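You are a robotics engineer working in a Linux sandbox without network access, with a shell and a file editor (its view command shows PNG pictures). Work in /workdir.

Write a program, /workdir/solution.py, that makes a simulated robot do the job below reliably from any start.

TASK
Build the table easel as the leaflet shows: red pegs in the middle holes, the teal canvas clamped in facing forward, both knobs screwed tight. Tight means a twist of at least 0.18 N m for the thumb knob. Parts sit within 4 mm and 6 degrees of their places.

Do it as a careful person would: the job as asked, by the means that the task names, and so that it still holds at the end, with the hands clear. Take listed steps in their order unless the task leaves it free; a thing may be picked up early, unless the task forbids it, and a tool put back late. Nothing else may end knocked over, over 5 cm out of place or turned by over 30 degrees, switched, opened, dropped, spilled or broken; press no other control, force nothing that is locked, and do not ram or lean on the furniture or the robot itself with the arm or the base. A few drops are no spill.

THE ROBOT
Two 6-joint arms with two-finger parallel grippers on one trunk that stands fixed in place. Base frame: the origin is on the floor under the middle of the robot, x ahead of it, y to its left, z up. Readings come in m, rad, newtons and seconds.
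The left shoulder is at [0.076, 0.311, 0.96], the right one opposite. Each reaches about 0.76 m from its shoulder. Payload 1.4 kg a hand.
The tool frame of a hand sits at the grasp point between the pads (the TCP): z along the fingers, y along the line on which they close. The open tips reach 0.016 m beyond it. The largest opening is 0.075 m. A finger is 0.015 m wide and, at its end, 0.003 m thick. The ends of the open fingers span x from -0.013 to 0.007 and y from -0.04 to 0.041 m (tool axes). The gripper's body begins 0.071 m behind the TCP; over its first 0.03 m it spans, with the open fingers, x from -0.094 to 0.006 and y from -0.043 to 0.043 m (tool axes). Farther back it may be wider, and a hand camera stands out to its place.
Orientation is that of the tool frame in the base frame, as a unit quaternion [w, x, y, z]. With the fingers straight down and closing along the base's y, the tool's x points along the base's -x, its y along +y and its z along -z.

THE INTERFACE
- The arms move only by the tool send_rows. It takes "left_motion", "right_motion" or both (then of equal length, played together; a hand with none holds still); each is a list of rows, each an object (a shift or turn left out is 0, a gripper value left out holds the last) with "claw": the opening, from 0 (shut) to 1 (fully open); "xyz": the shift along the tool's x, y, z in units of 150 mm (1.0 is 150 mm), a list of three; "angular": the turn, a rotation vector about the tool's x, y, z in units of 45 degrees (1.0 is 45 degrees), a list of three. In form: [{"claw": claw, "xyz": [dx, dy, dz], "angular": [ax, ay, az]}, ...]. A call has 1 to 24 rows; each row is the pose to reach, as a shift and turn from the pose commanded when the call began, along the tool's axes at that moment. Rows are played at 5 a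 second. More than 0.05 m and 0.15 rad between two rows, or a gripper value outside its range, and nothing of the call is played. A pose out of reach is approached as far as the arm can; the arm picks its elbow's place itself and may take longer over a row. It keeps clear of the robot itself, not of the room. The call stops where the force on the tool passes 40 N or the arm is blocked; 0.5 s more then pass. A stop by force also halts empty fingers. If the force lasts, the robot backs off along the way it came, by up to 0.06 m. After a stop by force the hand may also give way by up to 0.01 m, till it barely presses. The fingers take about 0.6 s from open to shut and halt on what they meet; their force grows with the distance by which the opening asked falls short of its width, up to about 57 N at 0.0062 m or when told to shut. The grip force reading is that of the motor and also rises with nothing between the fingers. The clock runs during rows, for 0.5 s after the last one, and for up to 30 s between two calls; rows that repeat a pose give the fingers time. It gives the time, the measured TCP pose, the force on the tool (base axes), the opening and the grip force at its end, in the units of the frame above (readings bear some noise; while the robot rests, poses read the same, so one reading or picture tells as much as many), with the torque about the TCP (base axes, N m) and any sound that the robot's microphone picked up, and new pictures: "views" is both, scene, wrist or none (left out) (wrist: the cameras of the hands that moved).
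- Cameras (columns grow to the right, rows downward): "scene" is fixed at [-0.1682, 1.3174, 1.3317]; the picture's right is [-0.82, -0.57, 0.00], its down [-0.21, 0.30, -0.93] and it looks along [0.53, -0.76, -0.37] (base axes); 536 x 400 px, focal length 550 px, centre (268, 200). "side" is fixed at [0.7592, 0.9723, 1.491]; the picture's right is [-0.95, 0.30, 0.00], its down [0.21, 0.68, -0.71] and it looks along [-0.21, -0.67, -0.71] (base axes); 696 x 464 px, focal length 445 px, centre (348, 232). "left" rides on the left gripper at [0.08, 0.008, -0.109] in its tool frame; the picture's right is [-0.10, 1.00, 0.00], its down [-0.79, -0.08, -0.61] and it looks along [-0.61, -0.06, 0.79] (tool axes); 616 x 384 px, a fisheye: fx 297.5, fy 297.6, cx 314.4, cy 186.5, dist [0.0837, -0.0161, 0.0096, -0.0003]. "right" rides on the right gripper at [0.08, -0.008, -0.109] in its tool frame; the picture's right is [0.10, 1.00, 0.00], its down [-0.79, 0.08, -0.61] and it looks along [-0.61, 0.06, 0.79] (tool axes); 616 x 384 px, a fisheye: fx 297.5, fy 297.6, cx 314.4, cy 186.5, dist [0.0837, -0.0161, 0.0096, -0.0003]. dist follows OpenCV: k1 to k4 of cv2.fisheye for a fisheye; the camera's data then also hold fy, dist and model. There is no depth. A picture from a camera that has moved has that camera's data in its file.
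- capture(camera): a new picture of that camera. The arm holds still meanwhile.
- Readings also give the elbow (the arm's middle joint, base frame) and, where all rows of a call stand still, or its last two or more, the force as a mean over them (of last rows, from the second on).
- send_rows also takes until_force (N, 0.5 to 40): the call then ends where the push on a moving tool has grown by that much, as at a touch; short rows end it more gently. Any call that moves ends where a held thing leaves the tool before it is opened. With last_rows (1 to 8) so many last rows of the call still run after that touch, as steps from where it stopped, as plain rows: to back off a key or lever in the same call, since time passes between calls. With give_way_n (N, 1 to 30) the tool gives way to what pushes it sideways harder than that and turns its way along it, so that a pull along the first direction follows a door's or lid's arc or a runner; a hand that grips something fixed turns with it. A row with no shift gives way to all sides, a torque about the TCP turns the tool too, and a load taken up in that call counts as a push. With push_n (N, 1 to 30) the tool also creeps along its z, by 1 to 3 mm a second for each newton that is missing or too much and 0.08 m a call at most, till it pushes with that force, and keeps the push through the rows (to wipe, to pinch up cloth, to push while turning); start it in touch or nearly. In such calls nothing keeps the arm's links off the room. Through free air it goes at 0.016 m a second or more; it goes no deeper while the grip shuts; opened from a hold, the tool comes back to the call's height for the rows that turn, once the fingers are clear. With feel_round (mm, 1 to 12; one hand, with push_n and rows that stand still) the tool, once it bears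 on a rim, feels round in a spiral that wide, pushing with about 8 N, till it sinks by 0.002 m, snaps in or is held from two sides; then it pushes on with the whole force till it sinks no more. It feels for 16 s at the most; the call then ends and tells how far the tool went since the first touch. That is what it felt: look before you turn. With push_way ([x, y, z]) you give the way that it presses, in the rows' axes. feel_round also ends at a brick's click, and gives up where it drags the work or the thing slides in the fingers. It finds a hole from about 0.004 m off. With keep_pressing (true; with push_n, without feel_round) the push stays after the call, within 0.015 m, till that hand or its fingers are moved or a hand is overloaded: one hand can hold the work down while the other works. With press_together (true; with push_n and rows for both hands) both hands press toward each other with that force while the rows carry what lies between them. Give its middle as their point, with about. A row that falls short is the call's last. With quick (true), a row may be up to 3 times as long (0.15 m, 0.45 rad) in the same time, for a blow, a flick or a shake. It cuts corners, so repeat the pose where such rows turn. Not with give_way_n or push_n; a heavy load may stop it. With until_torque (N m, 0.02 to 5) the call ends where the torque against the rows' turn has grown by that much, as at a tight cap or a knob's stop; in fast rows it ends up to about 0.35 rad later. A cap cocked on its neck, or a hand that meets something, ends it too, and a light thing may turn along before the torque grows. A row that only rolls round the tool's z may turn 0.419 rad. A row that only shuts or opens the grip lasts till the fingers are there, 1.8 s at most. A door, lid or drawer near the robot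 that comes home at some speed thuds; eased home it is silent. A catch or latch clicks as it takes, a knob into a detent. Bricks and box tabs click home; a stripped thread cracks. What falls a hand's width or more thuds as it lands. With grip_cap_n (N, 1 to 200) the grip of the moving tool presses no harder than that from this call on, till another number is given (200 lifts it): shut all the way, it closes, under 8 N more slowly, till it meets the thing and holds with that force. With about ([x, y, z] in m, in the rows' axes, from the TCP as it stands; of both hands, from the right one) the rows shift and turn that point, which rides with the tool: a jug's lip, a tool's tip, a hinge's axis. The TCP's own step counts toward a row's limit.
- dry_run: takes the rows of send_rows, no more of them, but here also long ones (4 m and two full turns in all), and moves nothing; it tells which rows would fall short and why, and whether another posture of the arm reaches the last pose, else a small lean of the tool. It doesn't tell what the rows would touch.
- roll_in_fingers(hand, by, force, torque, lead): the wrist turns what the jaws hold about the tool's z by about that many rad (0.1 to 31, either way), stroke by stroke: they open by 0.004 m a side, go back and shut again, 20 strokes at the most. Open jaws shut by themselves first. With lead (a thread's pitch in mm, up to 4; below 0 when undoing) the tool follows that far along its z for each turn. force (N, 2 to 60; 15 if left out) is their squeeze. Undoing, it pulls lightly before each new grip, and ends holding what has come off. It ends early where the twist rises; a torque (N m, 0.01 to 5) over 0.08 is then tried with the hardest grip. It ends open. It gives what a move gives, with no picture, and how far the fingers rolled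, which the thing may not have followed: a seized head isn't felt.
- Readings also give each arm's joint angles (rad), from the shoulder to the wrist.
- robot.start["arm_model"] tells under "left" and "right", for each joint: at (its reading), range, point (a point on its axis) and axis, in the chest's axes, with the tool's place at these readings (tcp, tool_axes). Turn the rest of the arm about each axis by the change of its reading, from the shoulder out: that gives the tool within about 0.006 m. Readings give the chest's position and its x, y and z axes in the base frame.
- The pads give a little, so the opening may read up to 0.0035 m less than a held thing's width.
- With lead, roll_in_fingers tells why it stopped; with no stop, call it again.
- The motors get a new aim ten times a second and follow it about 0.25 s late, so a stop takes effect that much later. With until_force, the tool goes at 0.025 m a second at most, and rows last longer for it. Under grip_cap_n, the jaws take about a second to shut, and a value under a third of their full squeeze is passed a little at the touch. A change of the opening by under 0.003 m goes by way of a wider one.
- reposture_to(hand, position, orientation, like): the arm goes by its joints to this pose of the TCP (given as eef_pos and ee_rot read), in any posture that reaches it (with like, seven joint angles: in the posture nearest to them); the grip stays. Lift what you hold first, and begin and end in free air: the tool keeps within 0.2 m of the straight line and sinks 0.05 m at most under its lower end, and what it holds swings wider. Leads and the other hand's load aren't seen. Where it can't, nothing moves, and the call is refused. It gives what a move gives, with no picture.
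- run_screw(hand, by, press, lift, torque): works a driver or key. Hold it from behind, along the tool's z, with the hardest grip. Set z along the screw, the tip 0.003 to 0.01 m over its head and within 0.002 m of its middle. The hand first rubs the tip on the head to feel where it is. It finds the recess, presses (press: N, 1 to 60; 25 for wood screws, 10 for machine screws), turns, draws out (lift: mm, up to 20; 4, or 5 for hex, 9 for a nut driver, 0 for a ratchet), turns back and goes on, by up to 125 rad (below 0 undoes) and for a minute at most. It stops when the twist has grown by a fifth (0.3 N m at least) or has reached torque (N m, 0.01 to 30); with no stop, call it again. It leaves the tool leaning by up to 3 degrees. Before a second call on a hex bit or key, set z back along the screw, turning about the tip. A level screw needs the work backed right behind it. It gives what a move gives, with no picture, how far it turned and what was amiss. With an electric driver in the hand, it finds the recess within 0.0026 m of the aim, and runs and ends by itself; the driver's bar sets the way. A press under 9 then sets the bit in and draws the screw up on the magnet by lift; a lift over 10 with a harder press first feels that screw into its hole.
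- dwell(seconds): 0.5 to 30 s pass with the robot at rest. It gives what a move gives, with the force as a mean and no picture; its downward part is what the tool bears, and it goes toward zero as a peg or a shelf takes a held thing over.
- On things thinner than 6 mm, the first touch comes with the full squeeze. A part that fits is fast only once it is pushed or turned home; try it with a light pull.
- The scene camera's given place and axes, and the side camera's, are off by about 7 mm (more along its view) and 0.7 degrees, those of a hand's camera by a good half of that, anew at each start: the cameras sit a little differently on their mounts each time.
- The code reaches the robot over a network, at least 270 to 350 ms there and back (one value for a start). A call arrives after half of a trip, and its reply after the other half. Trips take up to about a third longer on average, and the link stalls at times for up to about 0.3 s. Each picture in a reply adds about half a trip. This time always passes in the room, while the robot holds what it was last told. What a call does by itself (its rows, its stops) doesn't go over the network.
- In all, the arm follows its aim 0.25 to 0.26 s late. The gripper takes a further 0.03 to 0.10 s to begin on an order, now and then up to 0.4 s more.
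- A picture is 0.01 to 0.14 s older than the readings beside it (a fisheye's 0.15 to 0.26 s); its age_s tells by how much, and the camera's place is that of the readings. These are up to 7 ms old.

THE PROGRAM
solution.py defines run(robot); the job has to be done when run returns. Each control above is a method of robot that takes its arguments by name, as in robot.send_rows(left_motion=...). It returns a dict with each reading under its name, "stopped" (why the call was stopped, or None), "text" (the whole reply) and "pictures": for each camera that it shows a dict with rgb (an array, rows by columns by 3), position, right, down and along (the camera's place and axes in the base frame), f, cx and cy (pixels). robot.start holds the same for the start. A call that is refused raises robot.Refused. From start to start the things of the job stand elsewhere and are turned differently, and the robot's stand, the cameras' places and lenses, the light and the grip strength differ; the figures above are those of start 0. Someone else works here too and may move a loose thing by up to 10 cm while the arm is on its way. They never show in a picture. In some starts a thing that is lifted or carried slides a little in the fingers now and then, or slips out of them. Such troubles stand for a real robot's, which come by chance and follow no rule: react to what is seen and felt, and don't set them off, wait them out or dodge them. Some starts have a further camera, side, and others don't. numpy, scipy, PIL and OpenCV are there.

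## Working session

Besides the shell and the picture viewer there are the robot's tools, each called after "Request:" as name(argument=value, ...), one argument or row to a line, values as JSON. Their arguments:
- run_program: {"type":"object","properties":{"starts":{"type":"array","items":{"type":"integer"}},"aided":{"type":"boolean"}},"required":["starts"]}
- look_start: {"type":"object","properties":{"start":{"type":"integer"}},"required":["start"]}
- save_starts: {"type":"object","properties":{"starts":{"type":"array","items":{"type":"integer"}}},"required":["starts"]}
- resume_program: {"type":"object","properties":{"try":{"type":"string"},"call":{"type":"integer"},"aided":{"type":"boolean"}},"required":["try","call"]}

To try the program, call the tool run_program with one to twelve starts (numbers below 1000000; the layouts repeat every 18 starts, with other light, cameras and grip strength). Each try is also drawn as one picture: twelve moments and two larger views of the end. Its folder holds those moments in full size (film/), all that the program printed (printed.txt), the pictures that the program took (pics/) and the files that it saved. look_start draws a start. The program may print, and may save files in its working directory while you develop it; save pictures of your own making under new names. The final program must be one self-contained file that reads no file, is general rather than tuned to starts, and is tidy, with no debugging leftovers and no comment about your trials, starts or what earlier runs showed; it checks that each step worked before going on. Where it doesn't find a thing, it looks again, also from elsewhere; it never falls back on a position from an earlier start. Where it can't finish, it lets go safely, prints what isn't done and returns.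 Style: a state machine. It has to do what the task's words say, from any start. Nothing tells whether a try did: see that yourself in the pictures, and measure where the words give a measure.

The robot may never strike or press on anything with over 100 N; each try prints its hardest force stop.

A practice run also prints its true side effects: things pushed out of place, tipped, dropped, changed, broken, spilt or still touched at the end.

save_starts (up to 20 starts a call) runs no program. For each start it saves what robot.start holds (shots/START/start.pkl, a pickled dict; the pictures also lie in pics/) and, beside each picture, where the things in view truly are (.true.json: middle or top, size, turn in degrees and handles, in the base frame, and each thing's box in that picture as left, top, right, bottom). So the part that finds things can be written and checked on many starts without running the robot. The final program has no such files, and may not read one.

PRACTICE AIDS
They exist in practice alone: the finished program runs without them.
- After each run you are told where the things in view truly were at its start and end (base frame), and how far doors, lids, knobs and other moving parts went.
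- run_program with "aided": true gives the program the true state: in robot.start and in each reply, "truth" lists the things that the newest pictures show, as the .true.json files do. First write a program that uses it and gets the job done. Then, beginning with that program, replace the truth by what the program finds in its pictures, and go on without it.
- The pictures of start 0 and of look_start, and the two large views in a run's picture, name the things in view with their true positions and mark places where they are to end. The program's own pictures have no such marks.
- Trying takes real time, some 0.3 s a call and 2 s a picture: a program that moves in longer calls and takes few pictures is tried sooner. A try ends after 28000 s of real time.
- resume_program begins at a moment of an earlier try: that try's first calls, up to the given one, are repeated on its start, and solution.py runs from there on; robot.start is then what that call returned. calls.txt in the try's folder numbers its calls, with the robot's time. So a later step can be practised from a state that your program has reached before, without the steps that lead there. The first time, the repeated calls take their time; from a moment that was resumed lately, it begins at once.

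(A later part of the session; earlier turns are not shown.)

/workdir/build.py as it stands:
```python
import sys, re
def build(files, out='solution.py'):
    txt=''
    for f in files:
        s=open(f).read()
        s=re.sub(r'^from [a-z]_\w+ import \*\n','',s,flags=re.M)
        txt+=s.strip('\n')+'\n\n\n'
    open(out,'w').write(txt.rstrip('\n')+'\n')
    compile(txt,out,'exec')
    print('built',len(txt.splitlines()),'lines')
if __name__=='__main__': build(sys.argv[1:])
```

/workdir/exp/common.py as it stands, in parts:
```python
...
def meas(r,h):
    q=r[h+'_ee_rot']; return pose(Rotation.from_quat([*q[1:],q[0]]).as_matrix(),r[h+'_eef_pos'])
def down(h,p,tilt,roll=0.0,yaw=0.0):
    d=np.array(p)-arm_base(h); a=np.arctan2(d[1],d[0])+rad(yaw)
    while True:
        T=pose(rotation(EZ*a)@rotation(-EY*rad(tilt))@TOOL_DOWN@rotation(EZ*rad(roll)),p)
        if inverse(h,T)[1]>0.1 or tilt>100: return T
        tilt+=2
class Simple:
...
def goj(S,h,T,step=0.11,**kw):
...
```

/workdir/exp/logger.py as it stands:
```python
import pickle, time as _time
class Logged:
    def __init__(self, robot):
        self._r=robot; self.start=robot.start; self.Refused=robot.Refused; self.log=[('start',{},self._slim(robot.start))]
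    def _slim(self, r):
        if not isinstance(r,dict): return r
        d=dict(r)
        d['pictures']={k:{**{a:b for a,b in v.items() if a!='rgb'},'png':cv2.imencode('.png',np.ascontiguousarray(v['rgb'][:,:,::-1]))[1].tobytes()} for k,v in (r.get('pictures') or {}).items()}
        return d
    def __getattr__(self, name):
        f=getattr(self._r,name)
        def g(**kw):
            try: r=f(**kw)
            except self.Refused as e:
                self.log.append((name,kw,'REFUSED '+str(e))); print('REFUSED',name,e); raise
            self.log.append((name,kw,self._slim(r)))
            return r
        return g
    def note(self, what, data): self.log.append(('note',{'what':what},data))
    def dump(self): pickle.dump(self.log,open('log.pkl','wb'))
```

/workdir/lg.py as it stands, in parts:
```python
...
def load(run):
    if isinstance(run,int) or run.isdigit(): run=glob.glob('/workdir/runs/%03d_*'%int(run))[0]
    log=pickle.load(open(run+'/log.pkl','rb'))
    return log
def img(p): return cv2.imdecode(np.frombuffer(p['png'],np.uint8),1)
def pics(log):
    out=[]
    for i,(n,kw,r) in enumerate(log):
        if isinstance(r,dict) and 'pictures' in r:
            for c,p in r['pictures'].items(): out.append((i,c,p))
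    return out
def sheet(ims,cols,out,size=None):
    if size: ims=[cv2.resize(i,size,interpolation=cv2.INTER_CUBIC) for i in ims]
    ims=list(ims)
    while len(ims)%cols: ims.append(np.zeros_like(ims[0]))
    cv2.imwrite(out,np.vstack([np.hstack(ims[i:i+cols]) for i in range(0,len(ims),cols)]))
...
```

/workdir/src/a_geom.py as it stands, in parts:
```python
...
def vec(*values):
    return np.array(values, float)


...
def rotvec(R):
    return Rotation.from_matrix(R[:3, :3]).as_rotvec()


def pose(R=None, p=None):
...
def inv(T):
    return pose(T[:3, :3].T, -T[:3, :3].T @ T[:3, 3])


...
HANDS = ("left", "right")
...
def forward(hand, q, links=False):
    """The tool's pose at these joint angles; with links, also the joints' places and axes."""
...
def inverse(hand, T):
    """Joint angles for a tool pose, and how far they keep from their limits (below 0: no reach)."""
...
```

```bash
cd /workdir && cut -c1-190 runs/004_start4/printed.txt | head -56; python3 - <<'E'
from lg import *
log=load(3)
print(log[1][2]['text'][:1500])
p=pics(log)[5][2]; print([list(map(float,p[k])) for k in ('position','right','down','along')])
E
```

```text
l cmd [   2.0    5.0   -5.0    5.0    2.0    2.0] meas [  -2.0   -9.3   -6.6    8.9   -3.8    3.0] lag [   4.0   14.3    1.6   -3.9    5.8   -1.0] [-1.4, 0.0, 0.7]
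l cmd [   4.0   10.0  -10.0   10.0    4.0    4.0] meas [   2.0   -0.3   -6.6    8.9   -3.8    3.0] lag [   2.0   10.3   -3.4    1.1    7.8    1.0] [-2.8, 0.1, -0.1]
l cmd [   6.0   15.0  -15.0   15.0    6.0    6.0] meas [   2.0    0.7   -6.6    8.9   -3.8    3.0] lag [   4.0   14.3   -8.4    6.1    9.8    3.0] [-1.5, -0.5, 0.8]
l cmd [   8.0   20.0  -20.0   20.0    8.0    8.0] meas [   5.0    4.7   -8.6    8.9   -1.8    5.0] lag [   3.0   15.3  -11.4   11.1    9.8    3.0] [-3.0, -0.1, 0.4]
l cmd [  10.0   25.0  -25.0   25.0   10.0   10.0] meas [   9.0   16.7  -16.6   20.9   -1.8    7.0] lag [   1.0    8.3   -8.4    4.1   11.8    3.0] [-2.8, -0.2, -0.1]
l cmd [  12.0   30.0  -30.0   30.0   12.0   12.0] meas [   9.0   16.7  -16.6   18.9   -1.8    7.0] lag [   3.0   13.3  -13.4   11.1   13.8    5.0] [-1.4, -0.5, -0.2]
l cmd [  14.0   35.0  -35.0   35.0   14.0   14.0] meas [  14.0   18.7  -18.6   20.9    0.2    7.0] lag [   0.0   16.3  -16.4   14.1   13.8    7.0] [-2.3, 0.0, -0.5]
l cmd [  16.0   40.0  -40.0   40.0   16.0   16.0] meas [  12.0   34.7  -36.6   32.9    9.2    9.0] lag [   4.0    5.3   -3.4    7.1    6.8    7.0] [-1.9, -0.1, -0.9]
l cmd [  18.0   45.0  -45.0   45.0   18.0   18.0] meas [  14.0   32.7  -36.6   32.9   10.2   10.0] lag [   4.0   12.3   -8.4   12.1    7.8    8.0] [-1.2, -0.2, -1.0]
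l cmd [  20.0   50.0  -50.0   50.0   20.0   20.0] meas [  16.0   37.7  -37.6   41.9   10.2   12.0] lag [   4.0   12.3  -12.4    8.1    9.8    8.0] [-1.1, -0.3, -1.3]
l cmd [  18.0   45.0  -45.0   45.0   18.0   18.0] meas [  16.0   37.7  -41.6   43.9   12.2   14.0] lag [   2.0    7.3   -3.4    1.1    5.8    4.0] [-2.3, 0.9, -1.1]
l cmd [  16.0   40.0  -40.0   40.0   16.0   16.0] meas [  16.0   35.7  -39.6   43.9   12.2   14.0] lag [   0.0    4.3   -0.4   -3.9    3.8    2.0] [-0.6, 0.0, -0.2]
l cmd [  14.0   35.0  -35.0   35.0   14.0   14.0] meas [  14.0   35.7  -39.6   43.9   12.2   12.0] lag [   0.0   -0.7    4.6   -8.9    1.8    2.0] [-1.2, 1.2, 0.0]
l cmd [  12.0   30.0  -30.0   30.0   12.0   12.0] meas [  12.0   35.7  -36.6   38.9   12.2   12.0] lag [   0.0   -5.7    6.6   -8.9   -0.2    0.0] [0.8, -0.1, 0.9]
l cmd [  10.0   25.0  -25.0   25.0   10.0   10.0] meas [  12.0   35.7  -36.6   38.9   12.2    9.0] lag [  -2.0  -10.7   11.6  -13.9   -2.2    1.0] [1.9, 0.6, 0.5]
l cmd [   8.0   20.0  -20.0   20.0    8.0    8.0] meas [  12.0   32.7  -23.6   25.9    9.2    9.0] lag [  -4.0  -12.7    3.6   -5.9   -1.2   -1.0] [3.6, 0.5, 0.3]
l cmd [   6.0   15.0  -15.0   15.0    6.0    6.0] meas [  10.0   32.7  -23.6   25.9   10.2    9.0] lag [  -4.0  -17.7    8.6  -10.9   -4.2   -3.0] [1.8, 0.1, -0.8]
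l cmd [   4.0   10.0  -10.0   10.0    4.0    4.0] meas [   7.0   30.7  -23.6   24.9   10.2    9.0] lag [  -3.0  -20.7   13.6  -14.9   -6.2   -5.0] [3.6, -0.5, -0.6]
l cmd [   2.0    5.0   -5.0    5.0    2.0    2.0] meas [   7.0   21.7  -15.6   15.9    9.2    3.0] lag [  -5.0  -16.7   10.6  -10.9   -7.2   -1.0] [1.2, 0.0, -0.3]
l cmd [   0.0    0.0    0.0    0.0    0.0    0.0] meas [   2.0   16.7  -13.6   13.9   10.2    3.0] lag [  -2.0  -16.7   13.6  -13.9  -10.2   -3.0] [3.1, 0.7, 0.9]
l cmd [  -2.0   -5.0    5.0   -5.0   -2.0   -2.0] meas [   2.0   11.7   -6.6   11.9    9.2    0.0] lag [  -4.0  -16.7   11.6  -16.9  -11.2   -2.0] [1.4, -0.4, 0.6]
l cmd [  -4.0  -10.0   10.0  -10.0   -4.0   -4.0] meas [  -0.0    2.7    5.4   -3.1    3.2    0.0] lag [  -4.0  -12.7    4.6   -6.9   -7.2   -4.0] [1.4, 0.6, -0.2]
l cmd [  -6.0  -15.0   15.0  -15.0   -6.0   -6.0] meas [  -2.0    2.7    5.4   -3.1    3.2    0.0] lag [  -4.0  -17.7    9.6  -11.9   -9.2   -6.0] [1.6, 0.4, 0.1]
l cmd [  -8.0  -20.0   20.0  -20.0   -8.0   -8.0] meas [  -5.0   -7.3   16.4  -14.1    0.2   -3.0] lag [  -3.0  -12.7    3.6   -5.9   -8.2   -5.0] [0.0, 0.1, -0.1]
l cmd [ -10.0  -25.0   25.0  -25.0  -10.0  -10.0] meas [  -7.0   -7.3   17.4  -15.1   -1.8   -2.0] lag [  -3.0  -17.7    7.6   -9.9   -8.2   -8.0] [1.3, -0.1, 0.0]
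l cmd [ -12.0  -30.0   30.0  -30.0  -12.0  -12.0] meas [  -9.0  -16.3   23.4  -22.1   -3.8   -5.0] lag [  -3.0  -13.7    6.6   -7.9   -8.2   -7.0] [-0.2, 0.8, -0.8]
l cmd [ -14.0  -35.0   35.0  -35.0  -14.0  -14.0] meas [ -10.0  -18.3   24.4  -22.1   -1.8   -7.0] lag [  -4.0  -16.7   10.6  -12.9  -12.2   -7.0] [1.5, 0.9, -0.3]
l cmd [ -16.0  -40.0   40.0  -40.0  -16.0  -16.0] meas [ -14.0  -21.3   26.4  -26.1   -1.8   -7.0] lag [  -2.0  -18.7   13.6  -13.9  -14.2   -9.0] [2.0, 0.4, 0.7]
l cmd [ -18.0  -45.0   45.0  -45.0  -18.0  -18.0] meas [ -16.0  -26.3   33.4  -29.1   -8.8   -9.0] lag [  -2.0  -18.7   11.6  -15.9   -9.2   -9.0] [1.2, 1.0, 0.8]
l cmd [ -20.0  -50.0   50.0  -50.0  -20.0  -20.0] meas [ -17.0  -33.3   42.4  -40.1  -10.8  -10.0] lag [  -3.0  -16.7    7.6   -9.9   -9.2  -10.0] [1.1, -0.3, 1.2]
l cmd [ -18.0  -45.0   45.0  -45.0  -18.0  -18.0] meas [ -14.0  -33.3   42.4  -40.1  -11.8  -10.0] lag [  -4.0  -11.7    2.6   -4.9   -6.2   -8.0] [-1.3, -0.1, -0.4]
l cmd [ -16.0  -40.0   40.0  -40.0  -16.0  -16.0] meas [ -17.0  -33.3   42.4  -40.1   -8.8  -10.0] lag [   1.0   -6.7   -2.4    0.1   -7.2   -6.0] [-0.5, -0.4, 0.2]
l cmd [ -14.0  -35.0   35.0  -35.0  -14.0  -14.0] meas [ -16.0  -33.3   42.4  -40.1  -10.8  -10.0] lag [   2.0   -1.7   -7.4    5.1   -3.2   -4.0] [-0.8, 0.1, -0.3]
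l cmd [ -12.0  -30.0   30.0  -30.0  -12.0  -12.0] meas [ -12.0  -33.3   40.4  -38.1   -8.8  -10.0] lag [   0.0    3.3  -10.4    8.1   -3.2   -2.0] [-1.2, -0.5, -0.9]
l cmd [ -10.0  -25.0   25.0  -25.0  -10.0  -10.0] meas [ -12.0  -32.3   37.4  -31.1  -10.8  -10.0] lag [   2.0    7.3  -12.4    6.1    0.8    0.0] [-2.1, -0.3, 0.4]
l cmd [  -8.0  -20.0   20.0  -20.0   -8.0   -8.0] meas [ -12.0  -30.3   30.4  -28.1   -8.8   -9.0] lag [   4.0   10.3  -10.4    8.1    0.8    1.0] [-1.4, -0.3, -0.7]
l cmd [  -6.0  -15.0   15.0  -15.0   -6.0   -6.0] meas [ -10.0  -30.3   30.4  -28.1   -4.8   -9.0] lag [   4.0   15.3  -15.4   13.1   -1.2    3.0] [-2.3, -0.2, -1.4]
l cmd [  -4.0  -10.0   10.0  -10.0   -4.0   -4.0] meas [ -10.0  -21.3   21.4  -17.1   -4.8   -9.0] lag [   6.0   11.3  -11.4    7.1    0.8    5.0] [-3.6, 0.2, -0.7]
l cmd [  -2.0   -5.0    5.0   -5.0   -2.0   -2.0] meas [  -7.0  -18.3   17.4  -17.1   -4.8   -9.0] lag [   5.0   13.3  -12.4   12.1    2.8    7.0] [-1.0, 0.4, -0.6]
l cmd [   0.0    0.0    0.0    0.0    0.0    0.0] meas [  -5.0  -11.3    7.4   -7.1   -3.8   -3.0] lag [   5.0   11.3   -7.4    7.1    3.8    3.0] [-1.9, 0.4, -0.3]
l cmd [   0.0    0.0    0.0    0.0    0.0    0.0] meas [  -5.0  -11.3    7.4   -7.1   -3.8   -3.0] lag [   5.0   11.3   -7.4    7.1    3.8    3.0] [-1.5, 0.0, -0.4]
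l cmd [   0.0    0.0    0.0    0.0    0.0    0.0] meas [  -5.0  -11.3    7.4   -7.1   -3.8   -3.0] lag [   5.0   11.3   -7.4    7.1    3.8    3.0] [-2.2, 0.8, -0.4]
l cmd [   0.5    1.2   -1.2    1.2    0.5    0.5] meas [  -5.0  -11.3    7.4   -7.1   -3.8   -3.0] lag [   5.5   12.6   -8.7    8.3    4.3    3.5] [-1.9, -0.9, -0.7]
l cmd [   1.0    2.5   -2.5    2.5    1.0    1.0] meas [  -3.0   -9.3    7.4   -7.1   -3.8   -3.0] lag [   4.0   11.8   -9.9    9.6    4.8    4.0] [-2.2, -0.4, -0.1]
l cmd [   1.5    3.7   -3.7    3.8    1.5    1.5] meas [  -3.0   -9.3    7.4   -7.1   -3.8   -3.0] lag [   4.5   13.1  -11.2   10.8    5.3    4.5] [-1.3, -0.5, -0.1]
l cmd [   2.0    5.0   -5.0    5.0    2.0    2.0] meas [  -2.0   -9.3    5.4   -7.1   -3.8   -3.0] lag [   4.0   14.3  -10.4   12.1    5.8    5.0] [-1.5, -0.4, 0.0]
l cmd [   2.5    6.2   -6.3    6.2    2.5    2.5] meas [  -2.0   -0.3   -1.6    3.9   -3.8   -3.0] lag [   4.5    6.6   -4.7    2.3    6.3    5.5] [-3.1, 0.1, -1.2]
l cmd [   3.0    7.5   -7.5    7.5    3.0    3.0] meas [  -2.0   -2.3   -1.6    3.9   -3.8   -3.0] lag [   5.0    9.8   -5.9    3.6    6.8    6.0] [-1.7, 0.2, -0.6]
l cmd [   3.5    8.7   -8.8    8.8    3.5    3.5] meas [  -0.0   -2.3   -1.6    3.9   -3.8   -3.0] lag [   3.5   11.1   -7.2    4.8    7.3    6.5] [-2.0, 0.0, -0.1]
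l cmd [   4.0   10.0  -10.0   10.0    4.0    4.0] meas [  -0.0   -2.3   -1.6    3.9   -3.8   -3.0] lag [   4.0   12.3   -8.4    6.1    7.8    7.0] [-2.0, -0.5, -0.2]
l cmd [   3.5    8.7   -8.8    8.8    3.5    3.5] meas [  -0.0   -2.3   -1.6    3.9   -3.8   -3.0] lag [   3.5   11.1   -7.2    4.8    7.3    6.5] [-0.8, 0.5, -0.9]
l cmd [   3.0    7.5   -7.5    7.5    3.0    3.0] meas [  -0.0   -0.3   -1.6    3.9   -3.8   -3.0] lag [   3.0    7.8   -5.9    3.6    6.8    6.0] [-1.4, 0.3, 0.5]
l cmd [   2.5    6.2   -6.3    6.2    2.5    2.5] meas [  -0.0   -0.3   -1.6    3.9   -3.8   -3.0] lag [   2.5    6.6   -4.7    2.3    6.3    5.5] [-1.6, 0.2, -0.8]
l cmd [   2.0    5.0   -5.0    5.0    2.0    2.0] meas [  -0.0   -2.3   -1.6    3.9   -3.8   -3.0] lag [   2.0    7.3   -3.4    1.1    5.8    5.0] [-1.4, 0.6, 0.1]
dwell [  -0.0   -0.3   -1.6    3.9   -3.8   -3.0]
r cmd [   2.0    5.0   -5.0    5.0    2.0    2.0] meas [  -3.3   -1.3   -8.1    4.1   -0.2    5.0] lag [   5.3    6.3    3.1    0.9    2.2   -3.0] [0.1, -0.4, -0.6]
time_s: 2.3
left_eef_pos: [0.4485, 0.4691, 0.9578]
left_ee_rot: [0.259, -0.193, 0.945, 0.051]
left_contact_force: [0.3, -0.4, 2.1]
left_wrist_torque: [-0.04, 0.05, -0.02]
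left_opening: 0.0749
left_grasp_force: 0.0
left_joint angles: [-0.412, 0.264, 0.0, 1.658, 0.688, 1.564, -0.005]
left_elbow: [0.1397, 0.3352, 1.2139]
right_eef_pos: [0.3142, -0.1147, 0.9749]
right_ee_rot: [0.004, 0.001, 1.0, 0.01]
right_contact_force: [0.1, 0.2, -0.5]
right_wrist_torque: [-0.01, -0.02, 0.0]
right_opening: 0.075
right_grasp_force: 0.0
right_joint angles: [0.548, 0.284, 0.0, 1.518, 1.319, 1.557, 0.55]
right_elbow: [0.1429, -0.2518, 1.2134]
left joints allow a turn about the tool's z of: [2.094, -2.094]
chest position: [0.0001, 0.0002, 0.96]
chest axes: [[1.0, 0.0, 0.0], [0.0, 1.0, 0.0], [0.0, 0.0, 1.0]]
[[0.4965, 0.4426, 1.0018], [-0.2136, 0.9755, 0.0537], [0.2999, 0.0132, 0.9539], [0.9297, 0.2199, -0.2955]]
```

```bash
cd /workdir && cat > exp/e5.py <<'E'
def main(R):
    S=Simple(R); rng=np.random.default_rng(0)
    LAG=vec(4,17,13,13,10,7)*1e-3
    def play(Q):
        m={}
        for h in HANDS:
            rows=[]
            for q in Q[h]:
                X=forward(h,q); D=inv(S.cmd[h])@X; rows.append({'xyz':list(map(float,D[:3,3]/0.15)),'angular':list(map(float,rotvec(D)/(np.pi/4)))})
            m[h+'_motion']=rows; S.cmd[h]=X
        return R.send_rows(**m)
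    sg=vec(1,1,-1,1,1,1)
    for TT in ({'left':down('left',(0.42,0.32,0.90),45),'right':down('right',(0.45,-0.28,0.88),5)},{'left':down('left',(0.58,0.32,0.95),70),'right':down('right',(0.40,-0.28,1.02),10,40,20)}):
        for h in HANDS: goj(S,h,TT[h])
        q0={h:inverse(h,TT[h])[0] for h in HANDS}
        def strat(name):
            if name[0]=='d':
                per,a0,a1,n=name[1:]
                return [LAG*sg*(a0+(a1-a0)*k/(n-1))*(1 if (k//per)%2 else -1) for k in range(n)]+[np.zeros(6)]
            if name[0]=='f':
                dist,n=name[1:]
                return [-LAG*sg*dist]*2+[LAG*sg*(-dist+(dist+0.7)*(k+1)/n) for k in range(n)]
        for name in (('d',1,2.0,0.5,12),('d',1,2.0,0.5,22),('d',1,3.0,1.0,22),('d',2,1.5,0.5,12),('d',2,1.4,0.6,22),('f',2.5,1),('f',2.5,3),('f',2.5,8)):
            E={h:[] for h in HANDS}
            for rep in range(6):
                off=rng.normal(0,0.02,6); tg={h:q0[h]+rng.normal(0,0.004,6) for h in HANDS}
                play({h:[tg[h]+off*0.5,tg[h]+off] for h in HANDS})
                r=play({h:[tg[h]+d for d in strat(name)] for h in HANDS})
                for h in HANDS:
                    M=meas(r,h); E[h].append(np.r_[inverse(h,M)[0]-tg[h],M[:3,3]-forward(h,tg[h])[:3,3]]*1e3)
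            for h in HANDS: print(name,h[0],'mean',np.mean(E[h],0),'sd',np.std(E[h],0))
E
python3 build.py src/a_geom.py exp/logger.py exp/common.py exp/e5.py
```

```text
built 256 lines
```

Request:
run_program(
  starts=[1],
)

```text
start 1: the program ran to its end; ended at 490 s after 196 calls; force stops 0; side effects: none; picture: runs/007_start1/film.png
truly, at the start (base frame, m): easel foot middle [0.544, 0.16, 0.769], turned 94.0 degrees; easel upright middle [0.497, 0.352, 0.747], turned -88.0 degrees; stop peg middle [0.57, -0.119, 0.747], turned 8.0 degrees; palette cup middle [0.539, -0.05, 0.754], turned -16.0 degrees; easel upright middle [0.464, 0.412, 0.747], turned -82.0 degrees; stop peg middle [0.466, -0.279, 0.747], turned -116.0 degrees; palette cup middle [0.751, -0.244, 0.754], turned 152.0 degrees; easel ledge middle [0.497, 0.498, 0.75], turned 4.0 degrees; teal canvas middle [0.653, -0.084, 0.797], turned -85.0 degrees; canvas clamp middle [0.434, -0.092, 0.748], turned 49.0 degrees; head rail middle [0.329, -0.069, 0.746], turned -78.0 degrees; thumb knob middle [0.371, 0.091, 0.75], turned 146.0 degrees; thumb knob middle [0.5, -0.229, 0.75], turned 122.0 degrees; peg block middle [0.562, -0.225, 0.753], turned -90.0 degrees; canvas block middle [0.653, -0.084, 0.753], turned -85.0 degrees
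truly, at the end (base frame, m): easel foot middle [0.544, 0.16, 0.769], turned 94.0 degrees; easel upright middle [0.497, 0.352, 0.747], turned -88.0 degrees; stop peg middle [0.57, -0.119, 0.747], turned 8.0 degrees; palette cup middle [0.539, -0.05, 0.754], turned -16.0 degrees; easel upright middle [0.464, 0.412, 0.747], turned -82.0 degrees; stop peg middle [0.466, -0.279, 0.747], turned -116.0 degrees; palette cup middle [0.751, -0.244, 0.754], turned 152.0 degrees; easel ledge middle [0.497, 0.498, 0.75], turned 4.0 degrees; teal canvas middle [0.653, -0.084, 0.797], turned -85.0 degrees; canvas clamp middle [0.434, -0.092, 0.748], turned 49.0 degrees; head rail middle [0.329, -0.069, 0.746], turned -78.0 degrees; thumb knob middle [0.371, 0.091, 0.75], turned 146.0 degrees; thumb knob middle [0.5, -0.229, 0.75], turned 122.0 degrees; easel leaflet middle [0.774, 0.465, 0.873], turned -90.0 degrees; peg block middle [0.562, -0.225, 0.753], turned -90.0 degrees; canvas block middle [0.653, -0.084, 0.753], turned -85.0 degrees
 1.8    1.4    0.4   -0.5   -0.4   -2.4] sd [   0.6    2.0    2.6    3.6    1.9    1.4    0.5    0.5    0.8]
('d', 1, 2.0, 0.5, 12) r mean [  -3.2    3.4    1.9   -0.5    3.1    3.0   -0.0   -0.7   -1.5] sd [   1.9    1.3    2.0    1.6    1.9    1.5    0.2    0.7    0.4]
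('d', 1, 2.0, 0.5, 22) l mean [  -1.5    1.6    2.7   -0.5    1.0   -0.5   -0.7   -0.6   -1.9] sd [   1.9    2.2    2.2    2.3    3.0    1.3    0.4    0.8    0.8]
('d', 1, 2.0, 0.5, 22) r mean [  -2.5    3.1    2.6   -0.8    1.6    2.1   -0.1   -0.7   -1.6] sd [   0.9    1.8    2.8    3.1    2.0    1.6    0.4    0.4    0.3]
('d', 1, 3.0, 1.0, 22) l mean [  -1.1    4.1    1.8   -1.6    0.8   -0.4   -0.3   -0.4   -2.5] sd [   1.2    2.3    2.1    2.1    3.5    1.3    0.5    0.6    1.3]
('d', 1, 3.0, 1.0, 22) r mean [  -2.5    3.7   -0.9    2.6    2.8    1.7   -0.2   -0.5   -0.9] sd [   2.0    1.9    2.3    2.4    1.0    2.1    0.7    0.7    0.8]
('d', 2, 1.5, 0.5, 12) l mean [  -0.9    4.1    0.9   -0.6   -0.5    0.5   -0.2   -0.6   -2.3] sd [   1.4    0.8    1.6    5.3    1.5    2.0    0.4    0.7    0.7]
('d', 2, 1.5, 0.5, 12) r mean [  -4.5    2.7    0.5    0.3    3.5    3.0    0.0   -1.1   -0.9] sd [   1.3    1.4    2.3    3.1    1.3    1.8    0.5    0.4    0.5]
('d', 2, 1.4, 0.6, 22) l mean [   0.3    4.9    2.0   -4.7   -0.2   -0.2   -0.0    0.1   -2.3] sd [   0.9    1.0    2.3    2.3    1.2    1.3    0.7    0.3    0.9]
('d', 2, 1.4, 0.6, 22) r mean [  -2.3    4.0    1.9   -0.8    1.8    1.3    0.1   -0.5   -1.7] sd [   2.1    2.4    3.0    2.6    2.9    1.3    0.4    0.5    0.7]
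('f', 2.5, 1) l mean [  -0.5   -1.5    5.2   -1.5    1.1    1.4   -1.2   -0.2   -1.2] sd [   2.5    3.9    2.5    3.4    3.2    2.0    0.6    1.3    1.1]
('f', 2.5, 1) r mean [  -0.5   -0.9    3.0   -3.8    2.0    1.8    0.3    0.1   -0.4] sd [   2.4    4.1    6.3    3.0    2.5    1.4    0.9    1.0    0.3]
('f', 2.5, 3) l mean [  -1.7    3.2    6.1   -7.4    2.4   -1.6   -0.7   -0.4   -2.6] sd [   1.9    2.4    3.8    3.8    3.4    1.5    0.5    0.8    0.4]
('f', 2.5, 3) r mean [  -0.3    3.1    0.7   -3.6   -1.7   -1.5    1.0   -0.3   -1.2] sd [   1.4    2.6    3.5    3.0    1.5    1.7    0.5    0.5    1.0]
('f', 2.5, 8) l mean [  -0.5    1.2    3.2    1.6   -1.7    0.2   -1.0   -0.6   -2.3] sd [   1.0    0.5    3.5    3.8    1.4    1.6    0.6    0.6    0.8]
('f', 2.5, 8) r mean [  -2.4    2.3    2.2   -2.7    0.4   -0.4    0.4   -0.7   -1.3] sd [   1.3    4.5    4.7    3.9    1.5    2.1    0.3    0.5    0.6]
```

```bash
cd /workdir && cut -c1-200 runs/007_start1/printed.txt | sed 's/  */ /g'
```

```text
('d', 1, 2.0, 0.5, 12) l mean [ -1.6 4.8 1.4 -0.2 -1.1 0.2 -0.6 -0.8 -2.1] sd [ 1.1 1.6 1.8 2.9 0.7 0.8 0.5 0.4 0.5]
('d', 1, 2.0, 0.5, 12) r mean [ -0.5 1.0 3.1 -1.0 0.4 -1.2 -0.8 -0.1 -1.1] sd [ 1.3 3.4 3.6 2.3 1.0 1.0 0.6 0.5 0.8]
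('d', 1, 2.0, 0.5, 22) l mean [ -1.1 2.9 0.6 0.7 -0.9 0.8 -0.5 -0.6 -1.3] sd [ 1.4 1.6 0.8 2.5 2.5 1.1 0.3 0.4 0.4]
('d', 1, 2.0, 0.5, 22) r mean [ -1.6 2.9 1.3 -0.3 1.3 -0.7 -0.5 -0.4 -1.4] sd [ 0.7 1.5 2.7 2.3 0.9 1.9 0.5 0.3 0.5]
('d', 1, 3.0, 1.0, 22) l mean [ -1.3 3.8 0.3 0.6 -0.2 2.1 -0.4 -0.6 -1.5] sd [ 1.9 2.2 1.8 2.0 2.4 1.4 0.5 0.5 0.7]
('d', 1, 3.0, 1.0, 22) r mean [ -1.4 2.6 1.2 1.9 1.8 0.4 -1.0 -0.3 -1.2] sd [ 1.4 1.3 2.6 2.4 0.9 0.9 0.8 0.6 0.9]
('d', 2, 1.5, 0.5, 12) l mean [ -2.1 3.2 0.9 -0.1 0.7 1.4 -0.4 -0.7 -1.4] sd [ 0.6 0.9 2.1 1.9 1.3 1.0 0.4 0.4 0.6]
('d', 2, 1.5, 0.5, 12) r mean [ -0.3 1.4 2.3 -0.1 2.2 1.0 -0.8 0.2 -1.0] sd [ 1.8 1.8 4.0 2.5 1.8 2.0 0.7 0.7 0.4]
('d', 2, 1.4, 0.6, 22) l mean [ -0.4 3.0 3.6 -2.8 -2.6 0.3 -0.8 -0.6 -1.9] sd [ 1.2 1.6 1.9 1.2 1.3 1.3 0.5 0.3 0.8]
('d', 2, 1.4, 0.6, 22) r mean [ 0.5 2.3 4.5 -3.5 0.3 -0.9 -0.7 0.2 -1.9] sd [ 1.7 1.8 3.7 3.3 0.7 1.1 0.6 0.7 1.1]
('f', 2.5, 1) l mean [ -1.9 5.0 6.6 0.0 0.4 0.8 -2.5 -0.8 -4.1] sd [ 0.5 2.1 2.3 3.2 3.2 2.1 0.4 0.4 0.8]
('f', 2.5, 1) r mean [ -2.3 -6.3 7.5 -4.7 0.6 0.1 -0.6 -0.8 0.6] sd [ 2.0 2.3 3.7 3.2 2.2 3.1 0.5 0.8 0.4]
('f', 2.5, 3) l mean [ -2.1 5.0 4.0 -0.8 1.9 0.2 -1.4 -0.5 -3.0] sd [ 3.1 1.2 1.7 2.7 3.0 1.9 0.1 0.9 0.5]
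('f', 2.5, 3) r mean [ -1.4 -4.0 4.1 -5.0 0.1 0.7 0.4 -0.6 0.5] sd [ 2.5 3.1 4.7 4.0 1.3 2.0 0.3 1.0 0.3]
('f', 2.5, 8) l mean [ 0.4 6.2 4.0 -3.9 -1.8 -0.4 -0.9 -0.2 -3.0] sd [ 1.7 3.4 4.5 4.8 2.0 1.1 0.5 0.4 0.3]
('f', 2.5, 8) r mean [ -0.7 -0.1 1.4 -1.9 1.1 0.3 0.1 -0.1 -0.3] sd [ 0.3 1.5 2.6 2.5 2.0 2.1 0.2 0.3 0.4]
('d', 1, 2.0, 0.5, 12) l mean [ -1.2 3.2 1.0 1.8 1.4 0.4 -0.5 -0.4 -2.4] sd [ 0.6 2.0 2.6 3.6 1.9 1.4 0.5 0.5 0.8]
('d', 1, 2.0, 0.5, 12) r mean [ -3.2 3.4 1.9 -0.5 3.1 3.0 -0.0 -0.7 -1.5] sd [ 1.9 1.3 2.0 1.6 1.9 1.5 0.2 0.7 0.4]
('d', 1, 2.0, 0.5, 22) l mean [ -1.5 1.6 2.7 -0.5 1.0 -0.5 -0.7 -0.6 -1.9] sd [ 1.9 2.2 2.2 2.3 3.0 1.3 0.4 0.8 0.8]
('d', 1, 2.0, 0.5, 22) r mean [ -2.5 3.1 2.6 -0.8 1.6 2.1 -0.1 -0.7 -1.6] sd [ 0.9 1.8 2.8 3.1 2.0 1.6 0.4 0.4 0.3]
('d', 1, 3.0, 1.0, 22) l mean [ -1.1 4.1 1.8 -1.6 0.8 -0.4 -0.3 -0.4 -2.5] sd [ 1.2 2.3 2.1 2.1 3.5 1.3 0.5 0.6 1.3]
('d', 1, 3.0, 1.0, 22) r mean [ -2.5 3.7 -0.9 2.6 2.8 1.7 -0.2 -0.5 -0.9] sd [ 2.0 1.9 2.3 2.4 1.0 2.1 0.7 0.7 0.8]
('d', 2, 1.5, 0.5, 12) l mean [ -0.9 4.1 0.9 -0.6 -0.5 0.5 -0.2 -0.6 -2.3] sd [ 1.4 0.8 1.6 5.3 1.5 2.0 0.4 0.7 0.7]
('d', 2, 1.5, 0.5, 12) r mean [ -4.5 2.7 0.5 0.3 3.5 3.0 0.0 -1.1 -0.9] sd [ 1.3 1.4 2.3 3.1 1.3 1.8 0.5 0.4 0.5]
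('d', 2, 1.4, 0.6, 22) l mean [ 0.3 4.9 2.0 -4.7 -0.2 -0.2 -0.0 0.1 -2.3] sd [ 0.9 1.0 2.3 2.3 1.2 1.3 0.7 0.3 0.9]
('d', 2, 1.4, 0.6, 22) r mean [ -2.3 4.0 1.9 -0.8 1.8 1.3 0.1 -0.5 -1.7] sd [ 2.1 2.4 3.0 2.6 2.9 1.3 0.4 0.5 0.7]
('f', 2.5, 1) l mean [ -0.5 -1.5 5.2 -1.5 1.1 1.4 -1.2 -0.2 -1.2] sd [ 2.5 3.9 2.5 3.4 3.2 2.0 0.6 1.3 1.1]
('f', 2.5, 1) r mean [ -0.5 -0.9 3.0 -3.8 2.0 1.8 0.3 0.1 -0.4] sd [ 2.4 4.1 6.3 3.0 2.5 1.4 0.9 1.0 0.3]
('f', 2.5, 3) l mean [ -1.7 3.2 6.1 -7.4 2.4 -1.6 -0.7 -0.4 -2.6] sd [ 1.9 2.4 3.8 3.8 3.4 1.5 0.5 0.8 0.4]
('f', 2.5, 3) r mean [ -0.3 3.1 0.7 -3.6 -1.7 -1.5 1.0 -0.3 -1.2] sd [ 1.4 2.6 3.5 3.0 1.5 1.7 0.5 0.5 1.0]
('f', 2.5, 8) l mean [ -0.5 1.2 3.2 1.6 -1.7 0.2 -1.0 -0.6 -2.3] sd [ 1.0 0.5 3.5 3.8 1.4 1.6 0.6 0.6 0.8]
('f', 2.5, 8) r mean [ -2.4 2.3 2.2 -2.7 0.4 -0.4 0.4 -0.7 -1.3] sd [ 1.3 4.5 4.7 3.9 1.5 2.1 0.3 0.5 0.6]
```

```bash
cd /workdir && python3 - <<'E'
from lg import *
log=load(6)
P=[img(p) for i,c,p in pics(log) if i>0 and c=='right']
P=[(255*(p/255.)**0.6).astype(np.uint8) for p in P]
sheet(P[:4],2,'tmp/a.png')
log=load(3)
P=[img(p) for i,c,p in pics(log) if i>0 and c in HANDS]
sheet([P[k] for k in (1,2,3,4,6,11)],2,'tmp/b.png')
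E
```

```text
(no output)
```

View /workdir/tmp/a.png

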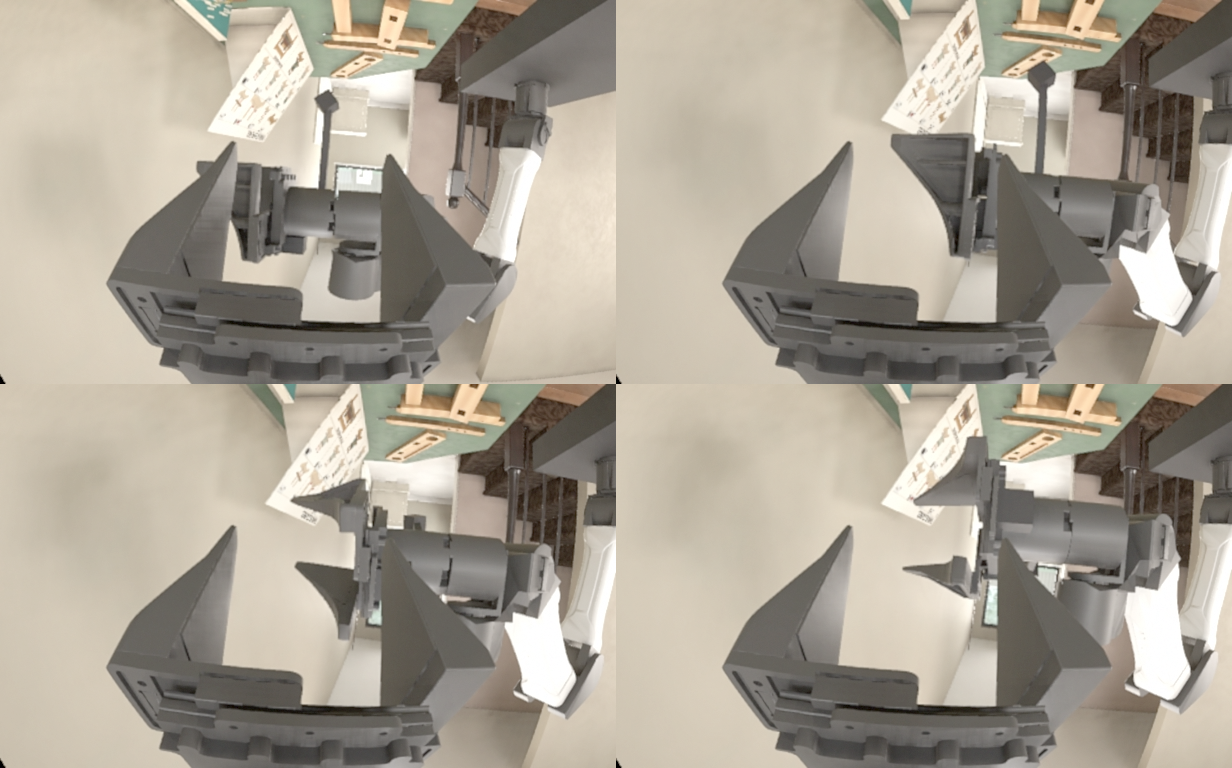

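View /workdir/tmp/b.png

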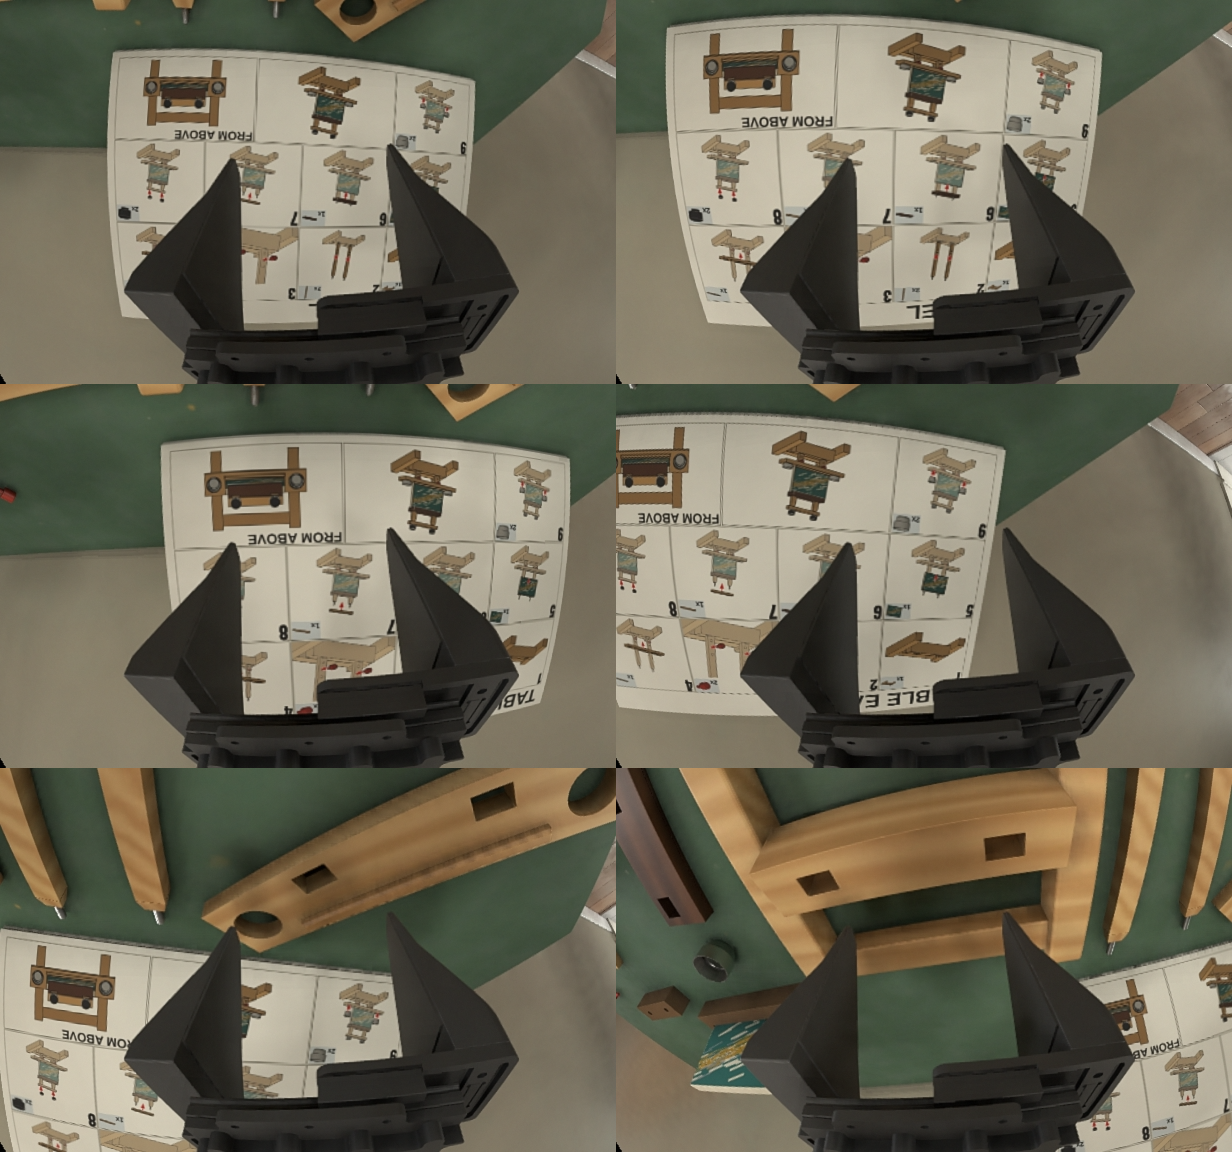

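```bash
cd /workdir && python3 - <<'E'
from lg import *
ims=[]
for s in range(18):
    d=pickle.load(open(f'shots/{s}/start.pkl','rb'))
    for h in HANDS: ims.append(d['pictures'][h]['rgb'][:,:,::-1])
sheet(ims,6,'tmp/a.png',(308,192))
print(set((d.shape) for d in ims))
for s in range(18):
    d=pickle.load(open(f'shots/{s}/start.pkl','rb')); p=d['pictures']['left']
    C=pose(np.column_stack([p['right'],p['down'],p['along']]),p['position']); M=inv(meas(d,'left'))@C
    print(s,p['f'],p['cx'],p['cy'],M[:3,3]*1e3,M[:3,2]*100,np.array(d['chest position'])*1e3,np.array(d['left_eef_pos'])*1e3,np.array(d['right_eef_pos'])*1e3)
E
```

```text
{(384, 616, 3)}
0 297.5 314.4 186.5 [  79.4    9.2 -109.4] [ -60.9   -6.0   79.1] [   0.1    0.2  960.0] [ 254.4  469.3 1012.5] [ 314.0 -114.6  974.9]
1 297.5 314.4 186.5 [  78.9    8.6 -109.4] [ -60.8   -6.2   79.2] [   0.1    0.1  960.1] [ 301.3  141.0  976.7] [ 298.3 -151.9 1011.4]
2 297.5 314.4 186.5 [  80.1    7.1 -109.3] [ -61.1   -5.9   78.9] [  -0.2    0.1  960.1] [ 308.2  122.5  974.4] [ 271.4 -453.1 1016.1]
3 297.5 314.4 186.5 [  80.8    7.9 -109.2] [ -61.0   -5.9   79.0] [   0.1    0.1  959.9] [ 277.4  190.5 1026.4] [ 280.9 -433.2 1009.8]
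4 297.5 314.4 186.5 [  80.5    7.9 -109.3] [ -60.9   -5.9   79.1] [   0.2    0.0  959.9] [ 279.8  180.1 1032.8] [ 292.7 -408.8  997.5]
5 297.5 314.4 186.5 [  79.4    7.7 -109.1] [ -60.8   -5.9   79.1] [   0.1    0.1  960.0] [ 282.6  435.5 1012.5] [ 335.8 -208.9  974.0]
6 297.5 314.4 186.5 [  80.6    8.4 -109.3] [ -60.6   -6.1   79.3] [   0.1   -0.0  960.1] [ 302.8  251.6 1028.8] [ 295.5 -402.8  970.4]
7 297.5 314.4 186.5 [  80.0    9.0 -109.3] [ -60.9   -6.0   79.1] [   0.1    0.2  959.9] [ 257.2  467.4 1006.4] [ 266.6 -455.9 1027.3]
8 297.5 314.4 186.5 [  80.4    8.7 -109.6] [ -61.0   -6.1   79.0] [   0.1   -0.0  960.1] [ 313.4  243.4 1013.7] [ 270.5  -48.3  975.6]
9 297.5 314.4 186.5 [  80.8    7.7 -109.6] [ -60.9   -6.0   79.1] [  -0.1    0.2  959.9] [ 303.0  140.0 1019.9] [ 256.5 -469.4  973.7]
10 297.5 314.4 186.5 [  79.5    8.8 -109.5] [ -60.8   -6.0   79.2] [   0.0    0.0  960.2] [ 287.3  271.2  973.6] [ 298.9 -398.9  971.9]
11 297.5 314.4 186.5 [  80.6    7.1 -109.6] [ -60.9   -5.9   79.1] [  -0.0    0.0  960.1] [ 341.1  196.6  975.5] [ 310.1 -120.2 1001.4]
12 297.5 314.4 186.5 [  81.0    8.0 -109.3] [ -60.9   -5.8   79.1] [   0.1    0.0  960.2] [ 321.8  100.3  974.0] [ 291.7 -162.7 1025.7]
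13 297.5 314.4 186.5 [  80.7    8.6 -109.4] [ -61.0   -6.0   79.0] [  -0.0   -0.2  959.9] [ 316.9  102.9  976.3] [ 330.2 -216.3  975.1]
14 297.5 314.4 186.5 [  81.1    7.4 -109.4] [ -60.9   -5.9   79.1] [   0.0    0.0  960.1] [ 299.0  157.1  974.6] [ 274.2 -445.5  974.0]
15 297.5 314.4 186.5 [  79.9    7.1 -109.0] [ -61.1   -5.9   79.0] [  -0.0    0.0  959.9] [ 312.6  122.3  975.8] [ 299.3 -145.0 1027.7]
16 297.5 314.4 186.5 [  79.8    8.2 -109.4] [ -61.0   -5.8   79.0] [   0.1   -0.1  960.2] [ 296.5  156.8  975.0] [ 278.1 -437.8  972.3]
17 297.5 314.4 186.5 [  80.6    7.2 -109.7] [ -60.8   -5.7   79.2] [  -0.1   -0.1  960.1] [ 300.2  143.6  975.4] [ 258.3 -467.4 1015.5]
```

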